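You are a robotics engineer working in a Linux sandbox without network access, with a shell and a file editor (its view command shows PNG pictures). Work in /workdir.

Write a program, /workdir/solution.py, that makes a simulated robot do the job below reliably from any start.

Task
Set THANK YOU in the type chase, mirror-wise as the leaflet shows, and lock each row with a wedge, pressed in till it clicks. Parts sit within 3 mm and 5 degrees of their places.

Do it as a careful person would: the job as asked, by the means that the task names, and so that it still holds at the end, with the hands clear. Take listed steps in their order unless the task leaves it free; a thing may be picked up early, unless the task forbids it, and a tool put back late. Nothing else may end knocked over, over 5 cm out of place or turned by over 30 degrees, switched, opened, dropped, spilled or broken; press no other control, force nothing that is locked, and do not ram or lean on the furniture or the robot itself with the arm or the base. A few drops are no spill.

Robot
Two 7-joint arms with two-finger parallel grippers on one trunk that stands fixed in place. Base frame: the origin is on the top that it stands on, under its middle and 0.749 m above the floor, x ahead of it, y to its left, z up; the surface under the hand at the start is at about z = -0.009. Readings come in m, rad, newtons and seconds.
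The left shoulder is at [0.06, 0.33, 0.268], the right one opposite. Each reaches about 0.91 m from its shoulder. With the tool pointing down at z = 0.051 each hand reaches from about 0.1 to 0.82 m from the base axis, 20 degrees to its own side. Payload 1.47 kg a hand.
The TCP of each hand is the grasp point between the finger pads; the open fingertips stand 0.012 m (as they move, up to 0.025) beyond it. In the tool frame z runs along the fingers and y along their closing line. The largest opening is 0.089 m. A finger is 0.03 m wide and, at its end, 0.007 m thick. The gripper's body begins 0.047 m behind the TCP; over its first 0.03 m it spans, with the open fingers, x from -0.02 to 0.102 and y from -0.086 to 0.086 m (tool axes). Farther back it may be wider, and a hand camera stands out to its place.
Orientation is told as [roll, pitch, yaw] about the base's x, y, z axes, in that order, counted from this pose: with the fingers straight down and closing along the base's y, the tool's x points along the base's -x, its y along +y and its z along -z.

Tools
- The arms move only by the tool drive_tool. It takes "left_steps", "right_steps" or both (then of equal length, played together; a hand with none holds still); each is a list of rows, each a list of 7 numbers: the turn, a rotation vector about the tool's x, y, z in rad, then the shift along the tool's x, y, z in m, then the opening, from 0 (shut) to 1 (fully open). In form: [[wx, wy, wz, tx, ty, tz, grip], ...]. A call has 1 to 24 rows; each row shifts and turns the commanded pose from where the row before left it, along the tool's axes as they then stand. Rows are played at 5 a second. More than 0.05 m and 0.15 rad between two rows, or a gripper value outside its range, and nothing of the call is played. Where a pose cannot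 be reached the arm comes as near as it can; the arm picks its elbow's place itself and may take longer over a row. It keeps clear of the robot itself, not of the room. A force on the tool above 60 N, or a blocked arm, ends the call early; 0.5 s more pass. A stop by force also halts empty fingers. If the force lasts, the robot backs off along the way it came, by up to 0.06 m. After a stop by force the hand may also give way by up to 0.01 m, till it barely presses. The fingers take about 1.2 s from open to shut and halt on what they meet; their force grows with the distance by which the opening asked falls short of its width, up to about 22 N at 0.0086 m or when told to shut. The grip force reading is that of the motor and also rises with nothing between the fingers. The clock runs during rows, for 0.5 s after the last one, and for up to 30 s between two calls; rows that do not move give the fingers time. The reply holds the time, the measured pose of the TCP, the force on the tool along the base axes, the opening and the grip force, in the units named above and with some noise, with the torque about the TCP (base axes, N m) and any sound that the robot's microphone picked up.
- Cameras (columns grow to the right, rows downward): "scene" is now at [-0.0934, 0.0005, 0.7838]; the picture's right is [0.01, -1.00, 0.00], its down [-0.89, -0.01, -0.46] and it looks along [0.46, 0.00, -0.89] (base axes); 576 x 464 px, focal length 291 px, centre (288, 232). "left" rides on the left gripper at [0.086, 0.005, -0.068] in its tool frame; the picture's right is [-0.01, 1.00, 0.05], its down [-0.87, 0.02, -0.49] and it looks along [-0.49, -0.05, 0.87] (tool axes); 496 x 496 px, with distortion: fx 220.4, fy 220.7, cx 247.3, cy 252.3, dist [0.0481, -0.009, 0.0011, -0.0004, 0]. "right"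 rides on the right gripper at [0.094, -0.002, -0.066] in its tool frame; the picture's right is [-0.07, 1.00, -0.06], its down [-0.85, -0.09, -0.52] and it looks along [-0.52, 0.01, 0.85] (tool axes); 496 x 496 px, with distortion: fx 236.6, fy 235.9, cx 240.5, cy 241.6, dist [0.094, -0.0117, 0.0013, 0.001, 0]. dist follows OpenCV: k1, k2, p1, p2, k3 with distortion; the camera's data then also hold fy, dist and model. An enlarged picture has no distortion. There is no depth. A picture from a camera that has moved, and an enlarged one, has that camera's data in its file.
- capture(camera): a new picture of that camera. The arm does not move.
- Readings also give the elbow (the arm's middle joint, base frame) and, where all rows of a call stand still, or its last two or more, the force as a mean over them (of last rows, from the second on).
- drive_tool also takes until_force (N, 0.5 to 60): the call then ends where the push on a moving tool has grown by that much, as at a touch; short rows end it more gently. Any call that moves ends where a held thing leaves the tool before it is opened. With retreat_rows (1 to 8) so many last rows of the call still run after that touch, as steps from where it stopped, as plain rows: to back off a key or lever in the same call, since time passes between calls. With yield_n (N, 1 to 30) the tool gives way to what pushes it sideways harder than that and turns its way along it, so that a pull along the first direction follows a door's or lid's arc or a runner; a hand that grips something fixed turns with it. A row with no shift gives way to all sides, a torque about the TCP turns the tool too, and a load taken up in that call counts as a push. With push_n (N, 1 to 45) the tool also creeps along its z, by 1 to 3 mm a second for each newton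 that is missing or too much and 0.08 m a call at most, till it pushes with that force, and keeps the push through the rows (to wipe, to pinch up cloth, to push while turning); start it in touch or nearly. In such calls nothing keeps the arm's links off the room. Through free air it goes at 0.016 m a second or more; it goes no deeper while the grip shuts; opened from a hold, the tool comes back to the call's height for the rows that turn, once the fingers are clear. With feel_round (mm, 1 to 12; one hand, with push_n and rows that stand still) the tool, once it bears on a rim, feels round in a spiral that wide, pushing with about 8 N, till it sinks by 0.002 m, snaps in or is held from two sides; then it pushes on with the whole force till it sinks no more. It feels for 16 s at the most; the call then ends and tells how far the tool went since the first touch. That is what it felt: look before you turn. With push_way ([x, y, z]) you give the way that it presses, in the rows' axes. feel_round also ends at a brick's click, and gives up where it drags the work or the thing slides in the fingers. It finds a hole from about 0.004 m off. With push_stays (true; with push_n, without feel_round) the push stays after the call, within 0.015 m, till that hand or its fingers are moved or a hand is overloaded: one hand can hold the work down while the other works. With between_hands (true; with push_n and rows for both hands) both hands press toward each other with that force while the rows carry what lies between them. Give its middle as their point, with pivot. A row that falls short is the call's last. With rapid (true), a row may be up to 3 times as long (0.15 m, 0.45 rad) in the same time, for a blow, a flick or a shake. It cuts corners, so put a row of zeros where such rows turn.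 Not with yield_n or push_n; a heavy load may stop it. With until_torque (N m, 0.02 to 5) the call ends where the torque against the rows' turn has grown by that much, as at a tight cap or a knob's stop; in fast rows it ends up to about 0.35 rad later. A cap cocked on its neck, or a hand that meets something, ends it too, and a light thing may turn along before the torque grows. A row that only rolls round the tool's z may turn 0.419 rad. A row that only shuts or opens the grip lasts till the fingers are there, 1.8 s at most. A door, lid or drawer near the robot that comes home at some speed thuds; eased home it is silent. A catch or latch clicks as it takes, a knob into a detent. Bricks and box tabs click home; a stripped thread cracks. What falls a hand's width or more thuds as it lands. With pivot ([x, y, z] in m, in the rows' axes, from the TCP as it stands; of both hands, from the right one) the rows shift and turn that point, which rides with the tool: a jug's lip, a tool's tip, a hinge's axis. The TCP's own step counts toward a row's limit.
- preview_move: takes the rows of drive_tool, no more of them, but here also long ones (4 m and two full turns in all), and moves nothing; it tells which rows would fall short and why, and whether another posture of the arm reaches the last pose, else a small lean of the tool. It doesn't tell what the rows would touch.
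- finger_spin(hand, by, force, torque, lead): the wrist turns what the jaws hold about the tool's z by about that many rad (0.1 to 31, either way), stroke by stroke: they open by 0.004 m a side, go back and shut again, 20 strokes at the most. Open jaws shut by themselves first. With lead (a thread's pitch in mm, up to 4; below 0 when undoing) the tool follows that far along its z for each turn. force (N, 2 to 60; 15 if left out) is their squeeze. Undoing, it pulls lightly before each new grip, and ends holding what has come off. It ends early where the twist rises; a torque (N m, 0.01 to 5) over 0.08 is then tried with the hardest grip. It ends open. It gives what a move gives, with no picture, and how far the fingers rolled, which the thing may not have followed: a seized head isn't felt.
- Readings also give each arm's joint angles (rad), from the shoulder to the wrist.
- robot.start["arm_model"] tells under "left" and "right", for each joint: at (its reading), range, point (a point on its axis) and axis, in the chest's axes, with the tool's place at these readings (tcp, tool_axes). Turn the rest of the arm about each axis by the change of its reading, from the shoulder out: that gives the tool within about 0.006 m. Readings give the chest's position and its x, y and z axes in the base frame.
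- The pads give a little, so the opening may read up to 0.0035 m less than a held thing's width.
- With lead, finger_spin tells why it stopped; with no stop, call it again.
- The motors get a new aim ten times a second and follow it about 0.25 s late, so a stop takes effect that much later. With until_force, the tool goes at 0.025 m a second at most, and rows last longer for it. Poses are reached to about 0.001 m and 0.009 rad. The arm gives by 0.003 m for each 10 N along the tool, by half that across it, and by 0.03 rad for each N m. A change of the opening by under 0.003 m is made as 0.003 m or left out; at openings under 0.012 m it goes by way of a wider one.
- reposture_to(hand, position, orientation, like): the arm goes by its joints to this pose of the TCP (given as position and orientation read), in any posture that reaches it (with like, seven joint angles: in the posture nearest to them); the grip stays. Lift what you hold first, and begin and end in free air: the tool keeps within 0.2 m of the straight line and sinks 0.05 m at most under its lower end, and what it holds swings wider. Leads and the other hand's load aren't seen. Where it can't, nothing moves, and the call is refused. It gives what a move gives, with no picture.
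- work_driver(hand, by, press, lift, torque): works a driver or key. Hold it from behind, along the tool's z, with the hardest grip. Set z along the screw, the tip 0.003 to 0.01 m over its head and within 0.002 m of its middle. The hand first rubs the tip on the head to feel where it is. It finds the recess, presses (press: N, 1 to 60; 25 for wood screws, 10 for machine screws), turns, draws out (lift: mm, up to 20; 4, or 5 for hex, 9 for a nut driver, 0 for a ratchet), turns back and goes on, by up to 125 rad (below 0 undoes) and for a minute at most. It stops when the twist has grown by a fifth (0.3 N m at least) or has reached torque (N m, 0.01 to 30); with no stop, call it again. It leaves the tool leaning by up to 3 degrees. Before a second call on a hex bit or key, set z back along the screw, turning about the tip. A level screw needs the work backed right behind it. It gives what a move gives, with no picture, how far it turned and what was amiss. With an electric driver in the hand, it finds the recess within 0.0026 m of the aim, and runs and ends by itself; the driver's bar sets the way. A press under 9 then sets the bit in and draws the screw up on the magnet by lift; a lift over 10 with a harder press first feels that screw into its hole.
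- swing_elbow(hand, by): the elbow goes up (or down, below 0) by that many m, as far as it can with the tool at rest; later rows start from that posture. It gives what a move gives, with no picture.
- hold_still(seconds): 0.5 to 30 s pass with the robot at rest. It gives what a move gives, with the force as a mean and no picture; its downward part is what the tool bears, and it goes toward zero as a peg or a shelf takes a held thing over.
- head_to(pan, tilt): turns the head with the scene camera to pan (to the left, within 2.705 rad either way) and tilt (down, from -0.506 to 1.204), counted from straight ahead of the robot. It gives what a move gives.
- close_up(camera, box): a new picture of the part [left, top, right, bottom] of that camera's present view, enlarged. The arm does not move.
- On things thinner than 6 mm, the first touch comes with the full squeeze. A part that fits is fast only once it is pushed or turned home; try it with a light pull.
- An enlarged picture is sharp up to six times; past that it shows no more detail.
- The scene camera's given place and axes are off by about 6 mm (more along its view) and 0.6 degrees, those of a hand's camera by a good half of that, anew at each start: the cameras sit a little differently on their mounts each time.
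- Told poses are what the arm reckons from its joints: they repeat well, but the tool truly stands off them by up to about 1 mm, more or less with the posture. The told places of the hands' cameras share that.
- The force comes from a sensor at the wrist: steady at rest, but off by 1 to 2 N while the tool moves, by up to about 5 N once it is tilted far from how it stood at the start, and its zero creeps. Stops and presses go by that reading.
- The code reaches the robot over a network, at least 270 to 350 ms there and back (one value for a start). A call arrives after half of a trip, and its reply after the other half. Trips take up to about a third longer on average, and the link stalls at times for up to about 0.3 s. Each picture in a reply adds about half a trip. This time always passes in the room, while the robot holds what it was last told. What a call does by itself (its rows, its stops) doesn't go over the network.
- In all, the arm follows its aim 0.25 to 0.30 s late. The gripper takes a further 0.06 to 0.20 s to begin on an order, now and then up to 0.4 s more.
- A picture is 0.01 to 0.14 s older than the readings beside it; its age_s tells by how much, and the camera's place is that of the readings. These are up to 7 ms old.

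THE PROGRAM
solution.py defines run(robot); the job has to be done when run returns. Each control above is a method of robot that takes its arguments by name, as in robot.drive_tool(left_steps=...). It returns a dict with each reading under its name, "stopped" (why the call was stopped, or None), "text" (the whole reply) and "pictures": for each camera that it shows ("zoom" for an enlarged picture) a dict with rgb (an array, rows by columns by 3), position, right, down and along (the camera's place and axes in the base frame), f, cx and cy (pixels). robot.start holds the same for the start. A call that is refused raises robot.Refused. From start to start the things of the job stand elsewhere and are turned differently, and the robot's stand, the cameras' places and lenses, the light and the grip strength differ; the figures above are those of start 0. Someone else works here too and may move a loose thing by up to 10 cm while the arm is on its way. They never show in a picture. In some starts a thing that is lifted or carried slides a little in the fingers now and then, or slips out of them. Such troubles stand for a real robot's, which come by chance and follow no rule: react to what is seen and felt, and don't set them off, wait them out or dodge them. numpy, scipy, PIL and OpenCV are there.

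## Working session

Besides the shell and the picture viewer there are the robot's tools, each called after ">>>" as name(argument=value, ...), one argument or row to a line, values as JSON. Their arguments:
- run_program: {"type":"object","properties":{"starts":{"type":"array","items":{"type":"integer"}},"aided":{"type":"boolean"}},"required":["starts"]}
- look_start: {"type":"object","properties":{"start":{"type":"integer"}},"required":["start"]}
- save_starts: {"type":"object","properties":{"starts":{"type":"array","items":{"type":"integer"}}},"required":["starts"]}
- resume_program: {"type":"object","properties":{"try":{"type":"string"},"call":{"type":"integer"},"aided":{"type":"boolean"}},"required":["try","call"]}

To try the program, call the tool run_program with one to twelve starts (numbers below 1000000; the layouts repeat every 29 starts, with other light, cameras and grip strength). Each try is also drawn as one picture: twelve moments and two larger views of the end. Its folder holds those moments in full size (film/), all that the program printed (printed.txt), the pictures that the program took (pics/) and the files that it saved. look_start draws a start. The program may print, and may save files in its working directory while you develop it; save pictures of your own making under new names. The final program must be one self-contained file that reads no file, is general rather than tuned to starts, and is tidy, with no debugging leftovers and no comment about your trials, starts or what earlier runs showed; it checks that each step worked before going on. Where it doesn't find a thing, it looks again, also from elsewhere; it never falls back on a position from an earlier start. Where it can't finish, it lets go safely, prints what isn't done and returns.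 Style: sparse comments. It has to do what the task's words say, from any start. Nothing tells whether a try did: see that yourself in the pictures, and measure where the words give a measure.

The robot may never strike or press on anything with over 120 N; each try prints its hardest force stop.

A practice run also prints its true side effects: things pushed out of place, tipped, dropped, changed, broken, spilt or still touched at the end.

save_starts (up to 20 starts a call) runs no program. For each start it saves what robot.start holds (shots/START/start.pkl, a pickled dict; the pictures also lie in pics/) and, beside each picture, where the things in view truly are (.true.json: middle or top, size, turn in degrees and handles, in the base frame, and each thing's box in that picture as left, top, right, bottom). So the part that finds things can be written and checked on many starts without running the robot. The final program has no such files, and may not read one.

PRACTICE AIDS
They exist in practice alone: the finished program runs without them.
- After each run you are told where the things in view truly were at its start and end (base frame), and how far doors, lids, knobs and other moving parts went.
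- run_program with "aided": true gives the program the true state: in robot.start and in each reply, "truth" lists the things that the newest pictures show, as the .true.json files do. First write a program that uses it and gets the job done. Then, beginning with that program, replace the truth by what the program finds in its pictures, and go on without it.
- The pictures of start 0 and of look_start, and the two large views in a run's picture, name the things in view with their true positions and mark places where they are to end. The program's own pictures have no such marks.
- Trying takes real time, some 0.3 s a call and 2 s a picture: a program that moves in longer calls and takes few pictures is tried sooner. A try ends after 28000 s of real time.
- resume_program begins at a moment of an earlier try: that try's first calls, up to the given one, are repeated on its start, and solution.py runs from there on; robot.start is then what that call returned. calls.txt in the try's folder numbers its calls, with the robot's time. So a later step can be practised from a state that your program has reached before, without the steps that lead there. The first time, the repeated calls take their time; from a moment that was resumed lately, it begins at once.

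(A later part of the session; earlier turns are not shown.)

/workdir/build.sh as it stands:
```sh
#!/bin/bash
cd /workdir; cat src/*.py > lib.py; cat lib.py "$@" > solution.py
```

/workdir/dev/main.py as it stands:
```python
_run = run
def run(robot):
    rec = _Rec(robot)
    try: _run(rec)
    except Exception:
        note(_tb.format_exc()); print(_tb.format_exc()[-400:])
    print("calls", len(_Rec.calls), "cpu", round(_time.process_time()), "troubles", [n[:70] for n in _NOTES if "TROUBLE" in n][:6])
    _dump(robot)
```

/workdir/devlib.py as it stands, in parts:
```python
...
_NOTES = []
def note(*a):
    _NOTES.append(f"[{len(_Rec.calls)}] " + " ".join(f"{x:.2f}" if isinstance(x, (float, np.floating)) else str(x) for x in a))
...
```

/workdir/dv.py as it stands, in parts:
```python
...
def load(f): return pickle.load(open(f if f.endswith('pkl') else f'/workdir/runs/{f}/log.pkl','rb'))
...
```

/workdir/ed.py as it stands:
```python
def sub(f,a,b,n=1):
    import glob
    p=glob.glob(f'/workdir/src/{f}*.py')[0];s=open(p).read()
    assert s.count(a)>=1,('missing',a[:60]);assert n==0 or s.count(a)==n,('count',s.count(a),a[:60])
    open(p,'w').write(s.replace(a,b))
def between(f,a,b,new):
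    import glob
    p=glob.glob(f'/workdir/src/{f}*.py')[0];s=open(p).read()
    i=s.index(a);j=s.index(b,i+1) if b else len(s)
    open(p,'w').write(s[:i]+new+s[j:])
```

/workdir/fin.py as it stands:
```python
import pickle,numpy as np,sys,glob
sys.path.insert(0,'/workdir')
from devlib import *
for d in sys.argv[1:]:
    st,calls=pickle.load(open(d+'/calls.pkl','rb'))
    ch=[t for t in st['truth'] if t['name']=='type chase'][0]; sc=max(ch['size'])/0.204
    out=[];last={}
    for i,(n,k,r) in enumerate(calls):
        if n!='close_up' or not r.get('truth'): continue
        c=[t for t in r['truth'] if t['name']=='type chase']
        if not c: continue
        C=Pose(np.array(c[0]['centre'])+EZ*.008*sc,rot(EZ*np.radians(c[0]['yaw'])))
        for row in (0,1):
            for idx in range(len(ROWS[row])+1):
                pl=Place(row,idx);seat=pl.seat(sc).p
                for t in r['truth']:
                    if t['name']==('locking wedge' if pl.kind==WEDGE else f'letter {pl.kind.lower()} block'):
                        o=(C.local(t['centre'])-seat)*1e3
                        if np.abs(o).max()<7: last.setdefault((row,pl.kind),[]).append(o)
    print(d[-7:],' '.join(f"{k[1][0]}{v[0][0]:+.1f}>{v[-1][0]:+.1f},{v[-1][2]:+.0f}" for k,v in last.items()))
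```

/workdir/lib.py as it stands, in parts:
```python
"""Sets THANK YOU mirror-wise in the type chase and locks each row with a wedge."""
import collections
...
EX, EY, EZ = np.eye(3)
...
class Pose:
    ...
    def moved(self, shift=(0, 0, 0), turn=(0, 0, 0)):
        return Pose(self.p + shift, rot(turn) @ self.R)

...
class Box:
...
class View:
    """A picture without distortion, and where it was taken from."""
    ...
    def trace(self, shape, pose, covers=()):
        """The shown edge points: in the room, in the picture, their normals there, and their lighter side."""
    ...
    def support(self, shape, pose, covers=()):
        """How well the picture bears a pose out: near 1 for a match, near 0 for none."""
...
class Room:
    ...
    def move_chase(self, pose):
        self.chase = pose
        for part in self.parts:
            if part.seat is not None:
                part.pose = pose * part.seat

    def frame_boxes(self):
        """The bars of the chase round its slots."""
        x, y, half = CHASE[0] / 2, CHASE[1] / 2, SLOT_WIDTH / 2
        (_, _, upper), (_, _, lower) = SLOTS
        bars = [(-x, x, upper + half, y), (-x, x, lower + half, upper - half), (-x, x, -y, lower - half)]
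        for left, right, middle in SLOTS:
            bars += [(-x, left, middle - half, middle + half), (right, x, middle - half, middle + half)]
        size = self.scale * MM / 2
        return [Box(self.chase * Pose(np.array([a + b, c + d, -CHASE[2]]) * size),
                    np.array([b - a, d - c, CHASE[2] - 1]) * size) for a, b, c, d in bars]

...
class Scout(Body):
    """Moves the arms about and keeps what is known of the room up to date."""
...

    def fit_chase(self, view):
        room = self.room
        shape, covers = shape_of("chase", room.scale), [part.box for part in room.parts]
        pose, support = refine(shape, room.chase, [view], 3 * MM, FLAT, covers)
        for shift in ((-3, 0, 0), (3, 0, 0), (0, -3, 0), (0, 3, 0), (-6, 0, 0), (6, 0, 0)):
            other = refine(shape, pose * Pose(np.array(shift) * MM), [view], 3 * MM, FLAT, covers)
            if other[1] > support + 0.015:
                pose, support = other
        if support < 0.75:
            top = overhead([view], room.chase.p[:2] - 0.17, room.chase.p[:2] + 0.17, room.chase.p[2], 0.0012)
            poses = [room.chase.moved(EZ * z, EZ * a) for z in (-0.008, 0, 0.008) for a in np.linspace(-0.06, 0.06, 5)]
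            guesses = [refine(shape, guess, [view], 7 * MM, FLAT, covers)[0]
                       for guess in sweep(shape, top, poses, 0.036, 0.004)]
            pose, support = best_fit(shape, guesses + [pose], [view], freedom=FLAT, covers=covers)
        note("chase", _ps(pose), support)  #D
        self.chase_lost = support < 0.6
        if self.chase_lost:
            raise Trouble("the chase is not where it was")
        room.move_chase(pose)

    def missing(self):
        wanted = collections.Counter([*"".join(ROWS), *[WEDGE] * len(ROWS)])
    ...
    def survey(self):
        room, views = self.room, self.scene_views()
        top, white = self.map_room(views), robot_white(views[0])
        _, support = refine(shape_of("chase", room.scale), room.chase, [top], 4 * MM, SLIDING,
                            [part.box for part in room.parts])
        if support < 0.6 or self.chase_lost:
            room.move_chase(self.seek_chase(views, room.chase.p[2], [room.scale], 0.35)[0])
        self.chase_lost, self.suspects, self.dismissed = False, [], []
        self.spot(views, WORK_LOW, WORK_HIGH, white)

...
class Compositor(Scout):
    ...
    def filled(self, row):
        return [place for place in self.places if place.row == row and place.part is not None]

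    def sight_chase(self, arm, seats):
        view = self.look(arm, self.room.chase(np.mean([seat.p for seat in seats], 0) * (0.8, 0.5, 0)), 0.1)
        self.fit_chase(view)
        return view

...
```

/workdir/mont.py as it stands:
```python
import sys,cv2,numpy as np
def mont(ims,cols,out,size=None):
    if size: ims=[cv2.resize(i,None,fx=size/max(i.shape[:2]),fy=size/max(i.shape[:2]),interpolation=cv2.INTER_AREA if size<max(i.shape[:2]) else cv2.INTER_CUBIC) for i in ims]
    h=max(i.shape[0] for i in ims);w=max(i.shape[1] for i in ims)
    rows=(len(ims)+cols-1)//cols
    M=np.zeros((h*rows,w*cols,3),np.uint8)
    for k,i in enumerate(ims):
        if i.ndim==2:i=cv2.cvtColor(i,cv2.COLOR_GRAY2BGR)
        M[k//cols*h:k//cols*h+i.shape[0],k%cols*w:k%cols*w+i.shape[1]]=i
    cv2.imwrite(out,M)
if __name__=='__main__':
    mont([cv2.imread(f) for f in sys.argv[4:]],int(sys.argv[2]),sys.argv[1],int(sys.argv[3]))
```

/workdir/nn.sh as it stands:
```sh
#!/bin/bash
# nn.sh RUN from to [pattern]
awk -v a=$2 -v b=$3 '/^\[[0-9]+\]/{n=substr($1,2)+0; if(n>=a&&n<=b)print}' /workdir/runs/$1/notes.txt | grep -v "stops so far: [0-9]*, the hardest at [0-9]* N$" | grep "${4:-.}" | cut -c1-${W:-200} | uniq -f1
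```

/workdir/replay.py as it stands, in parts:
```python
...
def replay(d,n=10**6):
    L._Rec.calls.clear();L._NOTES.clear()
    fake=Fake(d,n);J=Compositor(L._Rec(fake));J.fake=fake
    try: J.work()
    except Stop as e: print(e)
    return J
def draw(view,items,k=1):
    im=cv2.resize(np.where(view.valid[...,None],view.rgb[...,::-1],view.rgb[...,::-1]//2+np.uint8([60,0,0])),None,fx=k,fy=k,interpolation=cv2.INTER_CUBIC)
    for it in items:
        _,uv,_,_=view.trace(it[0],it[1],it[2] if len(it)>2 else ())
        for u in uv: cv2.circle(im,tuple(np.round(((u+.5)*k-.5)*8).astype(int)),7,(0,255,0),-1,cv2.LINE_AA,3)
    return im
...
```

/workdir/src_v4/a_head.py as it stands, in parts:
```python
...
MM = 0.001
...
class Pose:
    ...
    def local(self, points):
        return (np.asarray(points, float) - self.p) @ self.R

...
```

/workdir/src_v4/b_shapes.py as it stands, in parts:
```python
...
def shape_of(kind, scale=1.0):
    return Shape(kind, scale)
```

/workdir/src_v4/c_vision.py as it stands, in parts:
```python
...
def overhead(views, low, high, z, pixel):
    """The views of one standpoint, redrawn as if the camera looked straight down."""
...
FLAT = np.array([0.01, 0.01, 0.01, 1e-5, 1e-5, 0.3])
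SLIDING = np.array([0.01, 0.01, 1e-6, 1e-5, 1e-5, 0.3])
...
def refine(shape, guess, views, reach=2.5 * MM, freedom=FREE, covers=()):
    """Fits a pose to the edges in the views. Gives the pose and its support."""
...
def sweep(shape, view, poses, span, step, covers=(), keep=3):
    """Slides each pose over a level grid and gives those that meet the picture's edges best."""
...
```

```bash
cd /workdir; python3 fin.py runs/024*; W=150 ./nn.sh 024_start88 400 478; echo; W=150 ./nn.sh 024_start102 185 225; grep -h "route lack\|differs\|REFUSED\|leant" runs/024*/notes.txt | cut -c1-150 | head -40
```

```text
tart102 T+0.2>-0.0,-0 H+0.6>+0.6,-0 A+0.0>+0.0,-0 N+1.2>+1.2,-0 K+1.2>+1.2,-0 w+0.2>+0.0,+1 Y+0.3>+0.3,-0 O+1.3>+1.3,-0 U+0.8>+0.8,-0 w+0.1>+1.0,+1
tart106 T+0.1>+0.1,+0 H+0.7>+0.7,+0 A+0.2>+0.2,+0 N+0.3>+0.3,+0 K-1.2>-1.2,+0 w-0.8>+0.2,+0 Y+0.9>+0.9,+0 O+1.0>+1.0,+0 U-0.8>+0.2,+0 w-0.0>-0.0,+0
tart129 T+0.5>+0.5,+0 H-0.5>+0.5,+0 A+0.4>+0.4,+0 N+0.1>+0.1,+0 K+0.1>+0.1,+0 w-0.1>-0.1,+1 Y+0.0>+0.0,+0 O+0.5>+0.5,+0 U+0.2>+0.2,+0 w+0.2>+0.2,+1
start59 T-0.4>-0.4,+1 H-1.1>-0.4,+1 A-0.8>-0.1,+1 N-1.9>+0.2,+1 K+0.6>+0.6,+1 w-0.7>-0.7,+1 Y-0.0>-0.0,+1 O+0.5>+0.5,+1 U+0.2>+0.2,+1 w+0.1>+0.1,+1
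start87 T-0.7>-0.7,-0 H+0.1>+0.1,-0 A+0.1>+0.1,-0 N-0.2>-0.2,-0 K-0.3>-0.3,-0 w-0.7>-0.7,+1 Y-0.1>-0.1,-0 O+0.3>+0.3,-0 U-0.1>-0.1,-0 w-0.4>-0.4,+1
start88 T-0.4>+0.4,+1 H-0.4>+0.3,+1 A-0.8>+0.6,+1 N-0.4>+1.0,+1 K+0.6>+0.6,+1 w-0.7>+0.7,+1 Y-0.0>-0.0,+1 O+0.5>+0.5,+1 U-1.2>-1.2,+1 w+0.1>+0.8,+1
start89 T+0.3>+0.3,-0 H+0.8>+0.8,-0 A-0.3>+0.7,-0 N+0.2>+0.2,-0 K-0.3>-0.3,-0 w-0.0>+0.2,+1 Y+0.8>+0.8,-0 O+0.9>+0.9,-0 U+0.4>+0.4,-0 w+0.8>-0.2,+1
start90 T-1.0>-1.0,+0 H-0.6>-0.6,+0 A-0.9>+0.1,+0 N-0.4>+0.6,+0 K+0.1>+0.1,+0 w-0.4>-0.4,+1 Y-0.3>-0.3,+0 O-0.2>-0.2,+0 U-0.8>-0.8,+0 w-0.1>+0.1,+1
start91 T-0.3>-0.3,-1 H-0.2>-0.2,-1 A-0.1>-0.1,-1 N-0.2>+0.8,-1 K+1.0>-1.1,-1 w-0.2>-0.2,-0 Y-0.6>-0.6,-1 O-2.0>-1.0,-1 U-1.3>-0.2,-1 w+0.0>-1.1,-0
start92 T-0.8>-0.8,+0 H-0.1>-0.1,+0 A+0.0>+0.0,+0 N-1.7>+0.6,+0 K-0.2>-0.2,+0 w-1.3>+0.0,-0 Y-0.5>-0.5,+0 O+0.1>+0.1,+0 U-0.0>-0.0,+0 w-0.9>-0.9,-0
start97 T+0.0>+0.0,+0 H-0.4>-0.4,+0 A+0.2>+0.2,+0 N-0.4>-0.4,+0 K+0.1>+0.1,+0 w+0.5>+0.5,-0 Y+0.2>+0.2,+0 O+0.3>+0.3,+0 U+0.6>+0.6,+0 w+0.1>+0.1,-0
start98 T-1.1>+0.0,+0 H-1.8>+0.3,+0 A-1.6>+0.4,+0 N-0.7>+0.3,+0 K+0.4>+0.4,+0 w-0.3>-0.3,+1 Y+0.2>+0.3,+0 O-0.1>-0.1,+0 U-0.1>-0.1,+0 w+0.6>+0.6,+1
[402] gripped 35.60 35.62 [-0.4 -0.5  0.3] [-0.29 -0.79 -0.27]
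[406] held [-0.87 -0.27  0.08] 0.00 0.93
[407] chase [255.14  45.54   9.37] y133.5 t0.0 0.88
[409] drive_tool 800.60 heard: snap
[409] entry 0 [ 0.79  0.06 -0.37] [ 1.42 -0.1  -2.1 ]
[410] pushed [ 0.74  0.03 -0.39] [-1.3 -0.6  0.5] True
[413] chase [254.99  45.55   9.23] y133.4 t0.0 0.92
[413] check wedge 1 [ 0.26  0.11 -0.  ] [-0.   -0.    0.37] 0.87
[415] chase [251.53  49.22   9.46] y133.4 t0.0 0.95
[415] check T 1 [ 2.51 -0.13  0.  ] [-0.   -0.    0.16] 0.66
[415] check H 1 [ 5.37 -0.58 -0.  ] [-0.  -0.  -0.1] 0.85
[415] check A 1 [-0.74  0.28  0.  ] [-0.   -0.    0.39] 0.53
[415] check N 1 [-0.18 -0.02  0.  ] [0.   0.   0.38] 0.33
[415] check K 1 [-1.48  0.48  0.  ] [ 0.    0.   -0.12] 0.41
[415] check wedge 1 [-2.72  0.26 -0.  ] [-0.  -0.   0.2] 0.55
[417] chase [255.52  45.1    9.18] y133.4 t0.0 0.94
[417] check H 2 [-0.41 -0.62  0.46] [-0.74  0.19 -0.1 ] 0.68
[417] check A 2 [ 0.08  0.39 -0.36] [-0.34  1.89  0.26] 0.67
[417] check N 2 [-0.65 -0.03  0.43] [-0.26  0.22 -0.13] 0.58
[417] check K 2 [-1.83  0.27  0.24] [-1.43  8.68  0.23] 0.54
[417] check wedge 1 [-2.72  0.26 -0.  ] [-0.  -0.   0.2] 0.55
[419] chase [255.22  45.11   9.54] y133.5 t0.0 0.96
[419] check N 3 [-0.77 -0.    0.55] [-0.4   0.82 -0.09] 0.67
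[419] check K 3 [0.49 0.38 0.68] [-0.22  0.37  0.09] 0.61
[419] check wedge 2 [0.   0.16 0.57] [-0.44  0.64  0.01] 0.51
[419]   refit K [270.12 -12.76  11.16] y133.6 t0.9 0.84 moved [ 0.06  0.36 -0.16]
[419]   refit wedge [285.91 -31.46  11.4 ] y133.0 t0.5 0.86 moved [-1.28 -0.26  1.86]
[419] TROUBLE the K of THANK is not in its place
[419] MOVE wedge right put 3.65 pick 2.40 lean 0.00 -> [ 432.5  -305.5     7.03] y43.5 t0.0
[422]   refit wedge [286.87 -30.69  10.89] y133.4 t0.4 0.94 moved [-0.49  0.5   1.35]
[422]   refit K [269.35 -12.8   12.05] y133.5 t0.6 0.95 moved [-0.48  0.07  0.73]
[425] gripped 35.60 35.62 [-0.6 -0.7  0.6] [ 0.26 -0.28 -0.2 ]
[426] drive_tool 832.50 heard: pop
[430] held [0.04 0.13 0.41] -0.00 0.94
[432] put [ 0.41  0.1  -4.2 ] [-0.5 -0.5  0.5]
[434] MOVE K right set 0.27 pick 0.27 lean 0.00 -> [270.06 -13.12  11.32] y133.5 t0.0
[438]   refit K [268.67 -12.96  12.25] y133.3 t0.5 0.93 moved [-0.94 -0.06  0.93]
[441] gripped 35.60 35.62 [-0.5 -0.4  0.4] [ 0.24  0.24 -0.23]
[444] held [ 0.26  0.49 -0.43] -0.00 0.91
[445] chase [255.18  45.05   9.41] y133.3 t0.0 0.93
[447] entry 0 [ 0.29 -0.27  0.45] [0.12 0.85 0.7 ]
[448] slid [-0.19  0.21  1.25] [-0.29  0.27  0.  ]
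[451] chase [254.96  45.21   9.64] y133.3 t0.0 0.96
[451] check K 1 [-0.48  0.17  0.  ] [-0.    0.    0.08] 0.89
[453] chase [254.94  45.19   9.56] y133.4 t0.0 0.95
[453] check T 1 [-0.11 -0.21  0.  ] [ 0. -0.  0.] 0.86
[453] check H 1 [ 0.09 -0.43  0.  ] [ 0.    0.   -0.04] 0.92
[453] check A 1 [0.16 0.15 0.  ] [-0.   -0.   -0.05] 0.88
[453] check N 1 [-0.61  0.02  0.  ] [-0.   -0.   -0.28] 0.90
[453] check K 1 [-0.57  0.17  0.  ] [-0.    0.   -0.03] 0.86
[453] MOVE wedge right set 0.32 pick 0.27 lean 0.00 -> [286.76 -31.17   9.56] y133.4 t0.0
[457]   refit wedge [ 432.87 -305.17    3.05] y44.0 t1.3 0.89 moved [ 0.03  0.23 -3.98]
[460] gripped 35.60 35.62 [-0.3 -0.5  0.3] [ 0.12 -0.08 -0.02]
[465] held [-1.18  0.66 -0.09] -0.00 0.92
[466] chase [254.97  45.     9.73] y133.4 t0.0 0.91
[468] entry 0 [-0.41 -0.64  0.99] [-0.23  0.77  1.  ]
[469] drive_tool 910.50 heard: snap
[469] pushed [-0.61 -0.19 -0.03] [ 0.4  0.5 -2.4] True
[472] chase [254.93  45.02   9.52] y133.3 t0.0 0.95
[472] check wedge 1 [-0.21  0.12  0.  ] [-0.    0.    0.23] 0.94
[473] posture differs [ 1.18 -0.05  0.    2.47  0.    0.73 -1.27] [ 0.95 -0.06  0.23  2.46  0.02  0.73 -1.28]
[474] chase [255.08  45.05   9.71] y133.3 t0.0 0.97
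[474] check T 1 [-0.19 -0.26  0.  ] [-0.   -0.   -0.03] 0.89
[474] check H 1 [ 0.18 -0.43  0.  ] [ 0.    0.   -0.03] 0.93
[474] check A 1 [0.14 0.14 0.  ] [-0.   -0.   -0.13] 0.89
[474] check N 1 [-0.48  0.04  0.  ] [ 0.   -0.   -0.19] 0.91
[474] check K 1 [-0.22  0.14  0.  ] [-0.    0.    0.07] 0.85
[474] check wedge 1 [-0.68  0.12  0.  ] [-0.   -0.    0.05] 0.92
[476] chase [254.73  45.21   9.32] y133.3 t0.0 0.95
[476] check Y 1 [-0.08  0.07  0.  ] [-0.    0.    0.11] 0.90
[476] check O 1 [-0.31  0.07  0.  ] [-0.   0.   0.1] 0.92
[476] check U 1 [-1.84 -0.17 -0.  ] [-0.   -0.    0.54] 0.90
[476] check wedge 1 [-0.52 -0.12  0.  ] [-0.   -0.    0.11] 0.92

[186] gripped 31.60 31.56 [0.7 0.5 0.4] [ 0.2  -0.05  0.38]
[190] held [0.56 0.58 0.4 ] -0.00 0.86
[191] chase [334.07 -32.68   7.74] y-11.5 t0.0 0.90
[193] entry 0 [ 1.03 -0.2   0.  ] [0.49 0.61 0.3 ]
[194] slid [ 0.8  -0.03  0.5 ] [ 0.24 -0.67 -0.2 ]
[197] chase [333.94 -32.42   7.96] y-11.5 t0.0 0.90
[197] check K 1 [0.21 0.3  0.  ] [0.   0.   0.34] 0.89
[199] chase [333.91 -32.42   7.56] y-11.5 t0.0 0.92
[199] check T 1 [-0.18  0.24  0.  ] [-0.   -0.    0.11] 0.87
[199] check H 1 [-0.19  0.33  0.  ] [-0.    0.    0.35] 0.92
[199] check A 1 [ 0.09 -0.29  0.  ] [ 0.   -0.    0.48] 0.90
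[199] check N 1 [ 0.32 -0.35  0.  ] [-0.    0.   -0.39] 0.89
[199] check K 1 [0.31 0.29 0.  ] [-0.    0.    0.36] 0.86
[199] MOVE wedge left put 2.94 pick 2.50 lean 45.84 -> [254.12 -52.22  16.84] y48.5 t0.0
[200] TROUBLE no free way was found for the left arm
[200] MOVE wedge right put 3.05 pick 0.60 lean 14.90 -> [254.12 -52.22  14.06] y138.5 t90.0
[204]   refit wedge [158.86 165.98  -0.93] y7.0 t89.4 0.75 moved [-0.97  0.22 -0.19]
[206] early touch [0.65 0.   3.97] [0.4 0.  0.7]
[208] gripped 31.60 31.56 [-0.1 -0.1  0.5] [0.65 0.2  4.97]
[212] held [-0.84  0.33  0.32] -0.00 0.94
[214] put [0.66 0.48 0.  ] [-0.1 -0.4  0.9]
[216] MOVE wedge right put 0.70 pick 0.29 lean 60.16 -> [254.12 -52.22  16.84] y-161.5 t0.0
[219]   refit wedge [253.37 -50.71  11.12] y138.4 t90.4 0.96 moved [-1.37  1.09 -2.93]
[222] gripped 31.60 31.56 [-0.4 -0.4  0.2] [0.33 0.46 0.53]
[169] posture differs [ 0.91  0.04  0.    2.42 -0.    0.68  1.11] [ 0.61  0.04  0.3   2.42 -0.02  0.68  1.12]
[32] route lack 0.58
[419] REFUSED reposture_to it found no way there; nothing moved
[220] REFUSED reposture_to it found no way there; nothing moved
[2] route lack 0.54
[31] route lack 0.45
[473] posture differs [ 1.18 -0.05  0.    2.47  0.    0.73 -1.27] [ 0.95 -0.06  0.23  2.46  0.02  0.73 -1.28]
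[32] posture differs [ 1.17 -0.02  0.    2.49  0.    0.67 -0.92] [ 0.96 -0.02  0.21  2.49  0.01  0.67 -0.93]
[318] REFUSED reposture_to it found no way there; nothing moved
[31] posture differs [ 1.15 -0.04  0.    2.46 -0.    0.73 -0.94] [ 0.88 -0.05  0.27  2.46  0.02  0.73 -0.96]
[130] posture differs [ 1.32 -0.01  0.    2.44 -0.    0.71 -0.96] [ 0.76 -0.01  0.56  2.44  0.02  0.71 -0.97]
[33] posture differs [ 0.92  0.07  0.    2.16  0.    0.92 -2.22] [ 0.71  0.07  0.21  2.15 -0.02  0.92 -2.2 ]
[78] posture differs [ 1.04  0.06  0.    2.38  0.    0.71 -2.45] [ 0.8   0.06  0.25  2.37 -0.02  0.71 -2.43]
[165] REFUSED reposture_to it found no way there; nothing moved
[357] posture differs [ 1.01 -0.03  0.    2.5   0.    0.68  1.4 ] [ 0.69 -0.03  0.33  2.5   0.01  0.68  1.39]
[431] posture differs [0.81 0.04 0.   2.41 0.   0.69 1.19] [ 0.6   0.04  0.21  2.41 -0.02  0.69  1.21]
[398] REFUSED reposture_to it found no way there; nothing moved
```

```bash
cd /workdir && cat > t2.py <<'E'
from replay import *
J=replay('024_start88',414)
calls=J.fake.calls;n,k,r=calls[414];a=J.arms[k['camera']];R=J.room
J.fake.n=415
before=R.chase
view=J.sight_chase(a,[p.part.seat for p in J.filled(0)])
sh=shape_of('chase',R.scale)
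print(L._NOTES[-1])
bad=R.chase;R.move_chase(before)
cov=[p.box for p in R.parts]
for x in range(-8,9,1):
    p,s=refine(sh,before*Pose((x*MM,0,0)),[view],3*MM,FLAT,cov);print(x,before.local(p.p)*1e3,round(s,3))
cv2.imwrite('v1.png',np.hstack([draw(view,[(sh,P,cov)]) for P in (before,bad)]))
E
python3 t2.py; sed -n '/^def refine/,/^def [a-z_]*(.*$/p' src/c_vision.py | head -80; grep -n "FLAT\|SLIDING" src/c_vision.py src/a_head.py; sed -n '/def chase/,/^$/p' src/b_shapes.py
```

```text
end
[415] chase [251.53  49.22   9.46] y133.4 t0.0 0.95
-8 [-8.97  0.01  0.22] 0.71
-7 [-0.98  0.01  0.23] 0.9
-6 [-0.96  0.01  0.22] 0.902
-5 [-0.97  0.01  0.23] 0.901
-4 [-0.97  0.01  0.22] 0.901
-3 [-0.96  0.01  0.22] 0.902
-2 [-0.96  0.    0.22] 0.902
-1 [-0.95  0.01  0.23] 0.903
0 [-0.96  0.01  0.22] 0.902
1 [-0.97  0.01  0.23] 0.901
2 [-0.94  0.01  0.21] 0.903
3 [-0.94  0.01  0.22] 0.903
4 [4.   0.   0.21] 0.944
5 [5.   0.   0.22] 0.95
6 [6.   0.02 0.22] 0.95
7 [7.   0.01 0.23] 0.944
8 [ 8.   -0.    0.22] 0.952
def refine(shape, guess, views, reach=2.5 * MM, freedom=FREE, covers=()):
    """Fits a pose to the edges in the views. Gives the pose and its support."""
    pose = guess
    for share in (1, 1, 0.6, 0.6, 0.35, 0.2):
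        found = [(v, m) for v in views if (m := v.measure(shape, pose, reach * share, covers)) is not None]
        if not found:
            return guess, 0.0
        rows, offsets, weights = [], [], []
        for view, (points, _, normal, offset, weight, step) in found:
            g = view.gradient(points, normal)
            rows.append(np.hstack([g, np.cross(points - pose.p, g)]) / (2 * step))
            offsets.append(offset / (2 * step))
            weights.append(weight)
        J, offset, weight = np.vstack(rows) * freedom, np.concatenate(offsets), np.concatenate(weights)
        strayed = np.r_[pose.p - guess.p, rotvec(pose.R @ guess.R.T)] / freedom
        change = np.zeros(6)
        for softness in (6, 2, 1, 1):
            w = 0.3 * weight / (1 + (offset - J @ change) ** 2 / softness) ** 2
            change = np.linalg.solve((J.T * w) @ J + np.eye(6), (J.T * w) @ offset - strayed)
        pose = pose.moved(*np.split(change * freedom, 2))
    supports, counts = zip(*((view.support(shape, pose, covers), len(points)) for view, (points, *_) in found))
    return pose, float(np.average(supports, weights=counts))


def sweep(shape, view, poses, span, step, covers=(), keep=3):
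src/c_vision.py:138:FLAT = np.array([0.01, 0.01, 0.01, 1e-5, 1e-5, 0.3])
src/c_vision.py:139:SLIDING = np.array([0.01, 0.01, 1e-6, 1e-5, 1e-5, 0.3])
```

View /workdir/v1.png

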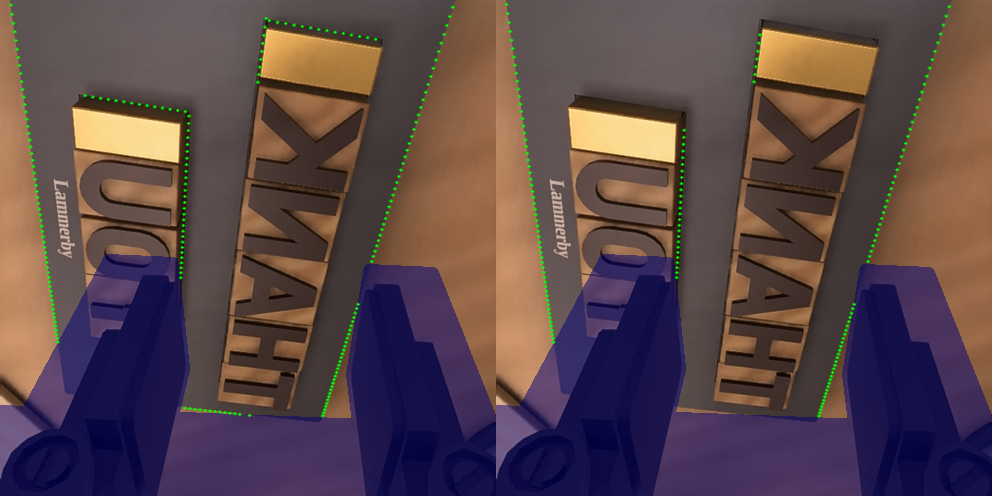

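```bash
cd /workdir && rm -rf src_v5 && cp -r src src_v5 && cat > t3.py <<'E'
"""collect the chase-fit cases of recorded runs"""
from replay import *
import glob,copy
old=Scout.fit_chase
CASES=[]
def spy(s,view):
    i=s.fake.i
    tr=next(t for c in s.fake.calls[:i][::-1] if isinstance(c[2],dict) for t in c[2].get('truth',[]) if t['name']=='type chase')
    R=s.room
    CASES.append(dict(run=d,i=i,rgb=view.rgb,pose=view.pose,f=view.f,c=view.centre if hasattr(view,'centre') else None,valid=np.packbits(view.valid),chase=R.chase,scale=R.scale,parts=[(p.kind,p.pose,p.seat) for p in R.parts],true=tr,prepared=s.prepared))
    try: old(s,view)
    finally: CASES[-1]['got']=R.chase
Scout.fit_chase=spy
for d in sys.argv[2:]:
    d=d.split('/')[-1];replay(d)
pickle.dump(CASES,open(sys.argv[1],'wb'))
E
sed -n 1,30p src/c_vision.py
```

```text
# ---------------------------------------------------------------- pictures

OPPONENT = np.array([[1 / 3, 1, 0.5], [1 / 3, -1, 0.5], [1 / 3, 0, -1]], np.float32)


def camera_pose(picture):
    u, _, v = np.linalg.svd(np.stack([picture[k] for k in ("right", "down", "along")], 1))
    return Pose(picture["position"], u @ v)


def sample(image, uv):
    flat = np.ascontiguousarray(uv, np.float32).reshape(len(uv), -1, 2)
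    out = cv2.remap(image, flat, None, cv2.INTER_LINEAR, borderMode=cv2.BORDER_REPLICATE)
    return out.reshape(uv.shape[:-1] + image.shape[2:])


class View:
    """A picture without distortion, and where it was taken from."""

    def __init__(self, rgb, pose, f, centre, valid=None):
        self.rgb, self.pose, self.f, self.centre = rgb, pose, f, np.array(centre, float)
        self.valid = np.ones(rgb.shape[:2], bool) if valid is None else valid
        self.log = np.log(rgb.astype(np.float32) + 12)
        self.cache = {}

    def project(self, points):
        d = self.pose.local(points)
        return d[..., :2] / np.maximum(d[..., 2:], 1e-3) * self.f + self.centre
```

```bash
cd /workdir && R=(runs/024*); (OMP_NUM_THREADS=1 python3 t3.py /tmp/ca.pkl ${R[@]:0:6} & OMP_NUM_THREADS=1 python3 t3.py /tmp/cb.pkl ${R[@]:6}; wait); ls -la /tmp/c?.pkl
```

```text
-rw-r--r-- 1 agent agent 195706392 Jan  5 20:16 /tmp/ca.pkl
-rw-r--r-- 1 agent agent 200309728 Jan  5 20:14 /tmp/cb.pkl
```

```bash
cd /workdir && cat > t4.py <<'E'
from replay import *
np.set_printoptions(precision=1,suppress=True,linewidth=200)
C=pickle.load(open(sys.argv[1],'rb'))
SH=((-3, 0, 0), (3, 0, 0), (0, -3, 0), (0, 3, 0), (-6, 0, 0), (6, 0, 0))
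def old(view,prior,sh,parts):
    cov=[Box(prior*s if s is not None else p,h) for h,p,s in parts]
    pose,sup=refine(sh,prior,[view],3*MM,FLAT,cov)
    for s in SH:
        o=refine(sh,pose*Pose(np.array(s)*MM),[view],3*MM,FLAT,cov)
        if o[1]>sup+.015: pose,sup=o
    return pose,sup
def new(view,prior,sh,parts):
    def fit(g):
        cov=[Box(g*s if s is not None else p,h) for h,p,s in parts]
        pose,sup=refine(sh,g,[view],3*MM,FLAT,cov)
        cov=[Box(pose*s if s is not None else p,h) for h,p,s in parts]
        sup=view.support(sh,pose,cov)
        return len(view.trace(sh,pose,cov)[0])*(sup-.5),pose,sup
    b=fit(prior)
    for s in SH:
        o=fit(b[1]*Pose(np.array(s)*MM))
        if o[0]>1.02*b[0] and o[2]>b[2]+.01: b=o
    return b[1:]
rng=np.random.default_rng(0);out=[]
for c in C:
    if not c['prepared'] : continue
    v=View(c['rgb'],c['pose'],c['f'],c['c'],np.unpackbits(c['valid'])[:c['rgb'][...,0].size].reshape(c['rgb'].shape[:2])>0)
    sh=shape_of('chase',c['scale']);parts=[(shape_of(k,c['scale']).half,p,s) for k,p,s in c['parts']]
    n=sum(s is not None for _,_,s in parts)
    if n<5 and rng.random()<.7: continue
    row=[]
    for d in (0,rng.choice([-6,-4,-3,3,4,6])):
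        prior=c['chase']*Pose((d*MM,0,0))
        for f in (old,new):
            p,s=f(v,prior,sh,parts);row.append(p.local(np.array(c['true']['centre']))[0]*1e3)
    out.append(row)
    if np.ptp(row)>1.0: print(c['run'],c['i'],n,d,np.array(row),flush=True)
print(len(out),(np.abs(out)>2.2).sum(0))
E
(OMP_NUM_THREADS=1 python3 t4.py /tmp/ca.pkl > /tmp/p1 & OMP_NUM_THREADS=1 python3 t4.py /tmp/cb.pkl > /tmp/p2; wait); cat /tmp/p1 /tmp/p2
```

```text
024_start102 337 8 -4 [-0.4 -0.4  0.8  0.8]
024_start129 340 8 -3 [-0.9 -0.9  0.1  0.1]
024_start129 405 10 6 [-0.2 -0.2 -7.3 -0.2]
024_start87 397 10 -6 [ 0.4  0.4  0.5 16.2]
024_start87 399 10 6 [ 0.3  0.3 -5.2  0.3]
024_start88 323 7 -4 [0.4 0.4 3.  3. ]
024_start88 335 7 -6 [ 0.4  0.4 14.7  2.7]
024_start88 415 10 3 [-5.4  0.6 -5.7 -2.7]
024_start88 453 9 -3 [-0.2 -0.2  2.5 -0.5]
151 [1 0 6 4]
024_start90 326 7 4 [ 0.2  0.2 -0.8  0.2]
024_start90 332 8 6 [ 0.2  0.2 -1.5 -1.5]
024_start91 272 9 6 [0.6 0.6 1.8 1.8]
024_start92 469 10 -6 [-0.4 -0.4  3.2 -0.4]
024_start97 300 7 4 [ 0.4  0.4  0.4 -1. ]
024_start98 380 8 -6 [0.4 0.4 2.  2. ]
143 [0 0 1 0]
```

```bash
cd /workdir && cat > e1.py <<'E'
from ed import *
between('h','    def fit_chase(self, view):','        note("chase", _ps','''    def fit_chase(self, view):
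        room, shape = self.room, shape_of("chase", self.room.scale)

        def fit(guess):
            fitted = refine(shape, guess, [view], 3 * MM, FLAT, room.part_boxes(guess))[0]
            boxes = room.part_boxes(fitted)
            share = view.support(shape, fitted, boxes)
            return fitted, share, len(view.trace(shape, fitted, boxes)[0]) * (share - 0.5)

        pose, support, score = fit(room.chase)
        for shift in ((-3, 0, 0), (3, 0, 0), (0, -3, 0), (0, 3, 0), (-6, 0, 0), (6, 0, 0)):
            other = fit(pose * Pose(np.array(shift) * MM))
            if other[1] > support + 0.01 and other[2] > 1.02 * score:
                pose, support, score = other
        if support < 0.75:
            top = overhead([view], room.chase.p[:2] - 0.17, room.chase.p[:2] + 0.17, room.chase.p[2], 0.0012)
            poses = [room.chase.moved(EZ * z, EZ * a) for z in (-0.008, 0, 0.008) for a in np.linspace(-0.06, 0.06, 5)]
            guesses = [refine(shape, guess, [view], 7 * MM, FLAT, room.part_boxes(guess))[0]
                       for guess in sweep(shape, top, poses, 0.036, 0.004)]
            pose, support, _ = max(map(fit, guesses + [pose]), key=lambda found: found[2])
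''')
sub('h','''        _, support = refine(shape_of("chase", room.scale), room.chase, [top], 4 * MM, SLIDING,
                            [part.box for part in room.parts])
''','''        _, support = refine(shape_of("chase", room.scale), room.chase, [top], 4 * MM, SLIDING,
                            room.part_boxes(room.chase))
''')
sub('f','''    def frame_boxes(self):''','''    def part_boxes(self, chase):
        """The parts, if the chase with those that are set stood at this pose."""
        return [part.box if part.seat is None else Box(chase * part.seat, part.shape.half) for part in self.parts]

    def frame_boxes(self):''')
sub('i','(0.8, 0.5, 0)), 0.1)','(0.8, 0.5, 0)), 0.118)')
E
python3 e1.py; sed -n '/    def support/,/^$/p' src/c_vision.py; sed -n '/    def measure/,/^$/p' src/c_vision.py; sed -n '/    def trace/,/^$/p' src/c_vision.py; W=130 ./nn.sh 024_start59 340 400 | grep -v "refit\|check\|options"; for r in "87 190 203" "89 128 141" "98 82 93" "106 447 458"; do set -- $r; echo; W=130 ./nn.sh 024_start$1 $2 $3 | head -8; done
```

```text
    def support(self, shape, pose, covers=()):
        """How well the picture bears a pose out: near 1 for a match, near 0 for none."""
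        points, uv, normal, _ = self.trace(shape, pose, covers)
        if len(points) < 25:
            return 0.0
        sigma = float(np.clip(0.2 * MM / self.pixel(points.mean(0)), 0.8, 1.5))
        field = sample(self.edges(sigma), uv[:, None] + normal[:, None] * sigma * np.array([[-1], [0], [1]]))
        wanted = np.column_stack([normal[:, 0] ** 2 - normal[:, 1] ** 2, 2 * normal[:, 0] * normal[:, 1]])
        agree = (field * wanted[:, None]).sum(-1)
        return float(np.maximum(3 * agree - 2 * np.linalg.norm(field, axis=-1), 0).max(1).mean())

    def measure(self, shape, pose, reach, covers=()):
        """Searches across each edge point for the picture's edge. Offsets are in pixels."""
        points, uv, normal, lighter = self.trace(shape, pose, covers)
        if len(points) < 25:
            return None
        step = max(0.5, reach / self.pixel(points.mean(0)) / 7)
        k = np.arange(-9, 10)
        profile = sample(self.smooth(step * 0.7), uv[:, None] + normal[:, None] * (k * step)[:, None])
        slope = profile[:, 2:] - profile[:, :-2]
        strength = np.linalg.norm(slope, axis=-1)
        signed = slope @ np.float32([1, 0, 0] if shape.kind == "chase" else [0.7, 0.4, 0.8]) * lighter[:, None]
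        strength = np.where(lighter[:, None] == 0, strength, np.maximum(signed, 0))
        inner = strength[:, 1:-1]
        peaks = inner * (inner >= strength[:, :-2]) * (inner >= strength[:, 2:])
        best = (np.sqrt(peaks) * np.exp(-0.5 * (k[2:-2] / 6) ** 2)).argmax(1)
        rows = np.arange(len(best))
        a, b, c = (strength[rows, best + i] for i in range(3))
        offset = (k[2:-2][best] + np.clip(0.5 * (a - c) / (a - 2 * b + c - 1e-9), -1, 1)) * step
        peak = peaks[rows, best]
        return points, uv, normal, offset, peak ** 2 / (peak ** 2 + 0.04 ** 2), step

    def trace(self, shape, pose, covers=()):
        """The shown edge points: in the room, in the picture, their normals there, and their lighter side."""
        points = pose(shape.points)
        uv = self.project(points)
        keep = shape.visible(pose, self.pose.p, covers) & self.shows(uv)
        points, uv = points[keep], uv[keep]
        normal = unit(self.project(points + shape.along[keep] @ pose.R.T * 1e-4) - uv)[:, ::-1] * (1, -1)
        lighter = self.project(points + shape.lighter[keep] @ pose.R.T * 1e-4) - uv
        return points, uv, normal, np.sign(np.round((lighter * normal).sum(1), 9))

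[340] slid [ 1.07  0.26 -0.6 ] [ 0.59 -0.83  0.2 ]
[343] chase [254.8   45.5    9.19] y133.3 t0.0 0.88
[345] chase [254.73  45.53   9.01] y133.3 t0.0 0.89
[345] MOVE wedge left put 5.38 pick 2.99 lean 29.79 -> [341.27  11.81  16.35] y-106.7 t90.0
[350] early touch [0.5  1.35 3.94] [-0.7  1.   1.5]
[350] TROUBLE the fingers met something on the way to the wedge
[351] MOVE wedge right put 6.04 pick 3.05 lean 29.79 -> [341.27  11.81  16.35] y-166.7 t90.0
[357] early touch [ 1.16 -0.57  4.84] [ 0.3 -0.2  1.1]
[359] gripped 20.70 20.97 [0.4 0.  0.2] [ 1.06 -0.57  5.54]
[361] drive_tool 750.00 stopped in row 4 (right hand): the held thing left the tool; the commanded pose is now the measured one
[361] TROUBLE the wedge is not in the fingers
[364]   lump wedge [ 198.53 -293.79    4.75] y-112.9 t89.2 0.98
[372]   examined wedge [ 193.07 -291.29   -0.83] y-113.4 t90.3 [-1. -0. -0.] 0.89 [0.14 0.62]
[372] MOVE wedge right put 4.26 pick 1.23 lean 29.79 -> [341.27  11.81  16.35] y-166.7 t90.0
[379] gripped 20.70 20.97 [ 0.7 -0.2  0.4] [-0.16 -0.21  0.04]
[382] reposture_to 801.50 stopped (right hand): the held thing left the tool; the commanded pose is now the measured one
[382] TROUBLE the wedge is not in the fingers
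[385]   lump wedge [ 320.22 -112.14    4.91] y131.1 t103.2 0.99
[391]   examined wedge [ 319.79 -111.98    5.45] y130.8 t99.5 [-1. -0. -0.] 0.90 [0.14 0.62]
[391] MOVE wedge right put 2.81 pick 0.24 lean 17.56 -> [341.27  11.81  16.35] y-136.7 t90.0
[394] MOVE wedge right put 3.10 pick 0.53 lean 13.92 -> [341.27  11.81  16.35] y-136.7 t90.0
[400] gripped 35.70 35.66 [ 0.2 -0.1  0.4] [-0.03 -0.17  0.5 ]

[192]   refit wedge [300.36 145.16   5.23] y-97.2 t88.9 0.95 moved [-0.05  0.02 -1.09]
[195] gripped 0.00 35.11 [ 3.1 -2.3  0.4] [-0.1   0.36 -0.67]
[196] TROUBLE the fingers did not close on the wedge
[197] MOVE wedge right put 1.28 pick 0.88 lean 60.16 -> [229.71   4.61  17.64] y32.3 t0.0
[201]   refit wedge [304.62 159.2    5.73] y-77.8 t82.9 0.06 moved [ 4.3  14.38 -0.59]
[201] TROUBLE the wedge is not where it was

[131]   refit A [ 256.8  -249.51   12.95] y-140.6 t0.5 0.86 moved [ 0.12 -0.93  0.64]
[134] gripped 0.00 35.58 [-0.5  0.   0. ] [-0.48 -0.39  0.17]
[135] TROUBLE the fingers did not close on the A
[136] MOVE A left set 0.86 pick 0.60 lean 0.00 -> [279.86  -4.89  10.69] y-11.0 t0.0
[139]   refit A [ 266.99 -249.56   10.92] y-127.6 t0.6 0.02 moved [10.01 -0.39 -1.39]
[139] TROUBLE the A is not where it was

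[84]   refit H [ 408.85 -195.86   16.04] y85.2 t0.6 0.90 moved [ 0.13 -0.04 -0.46]
[87] gripped 0.00 33.31 [-0.4  0.   0.3] [-0.45 -0.15 -0.4 ]
[88] TROUBLE the fingers did not close on the H
[89] MOVE H right set 0.40 pick 0.35 lean 0.00 -> [232.24 -32.16  14.2 ] y173.5 t0.0
[92]   refit H [ 410.52 -208.03   18.21] y96.1 t7.6 0.28 moved [  1.67 -12.     1.71]
[92] TROUBLE the H is not where it was

[449]   refit U [357.1  197.54  11.85] y-80.9 t0.4 0.89 moved [ 0.07 -0.36 -0.32]
[452] gripped 0.00 33.56 [ 0.7 -0.4  0.5] [-0.09 -0.41 -0.34]
[453] TROUBLE the fingers did not close on the U
[454] MOVE U left set 0.41 pick 0.33 lean 0.00 -> [400.17 -36.09   9.77] y177.4 t0.0
[457]   refit U [341.   206.32  12.58] y-97.9 t11.3 0.03 moved [-16.11   8.89   0.41]
[457] TROUBLE the U is not where it was
```

```bash
cd /workdir && rm /tmp/ca.pkl /tmp/cb.pkl; python3 replay.py 024_start88 418 8; ./build.sh dev/log.py dev/main.py; cat src/*.py | grep -v '#D$' > /tmp/final.py; python3 lint.py /tmp/final.py
```

```text
diverged at 416: reposture_to vs recorded close_up
[413] check wedge 1 [-0.26 -0.11 -0.  ] [0.   0.   0.38] 0.87
[415] chase [255.66  44.84   9.46] y133.4 t0.0 0.92
[415] check T 1 [ 1.02 -0.1   0.  ] [ 0.    0.   -0.04] 0.88
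[415] check H 1 [-0.61 -0.57  0.  ] [-0.   -0.   -0.01] 0.88
[415] check A 1 [1.3  0.23 0.  ] [ 0.    0.   -0.24] 0.86
[415] check N 1 [-1.34  0.04  0.  ] [-0.   -0.   -0.05] 0.89
[415] check K 1 [1.3  0.47 0.  ] [ 0.   -0.    0.24] 0.85
[415] check wedge 1 [ 0.65  0.23 -0.  ] [-0.    0.   -0.05] 0.83
unused attrs set()
long []
```

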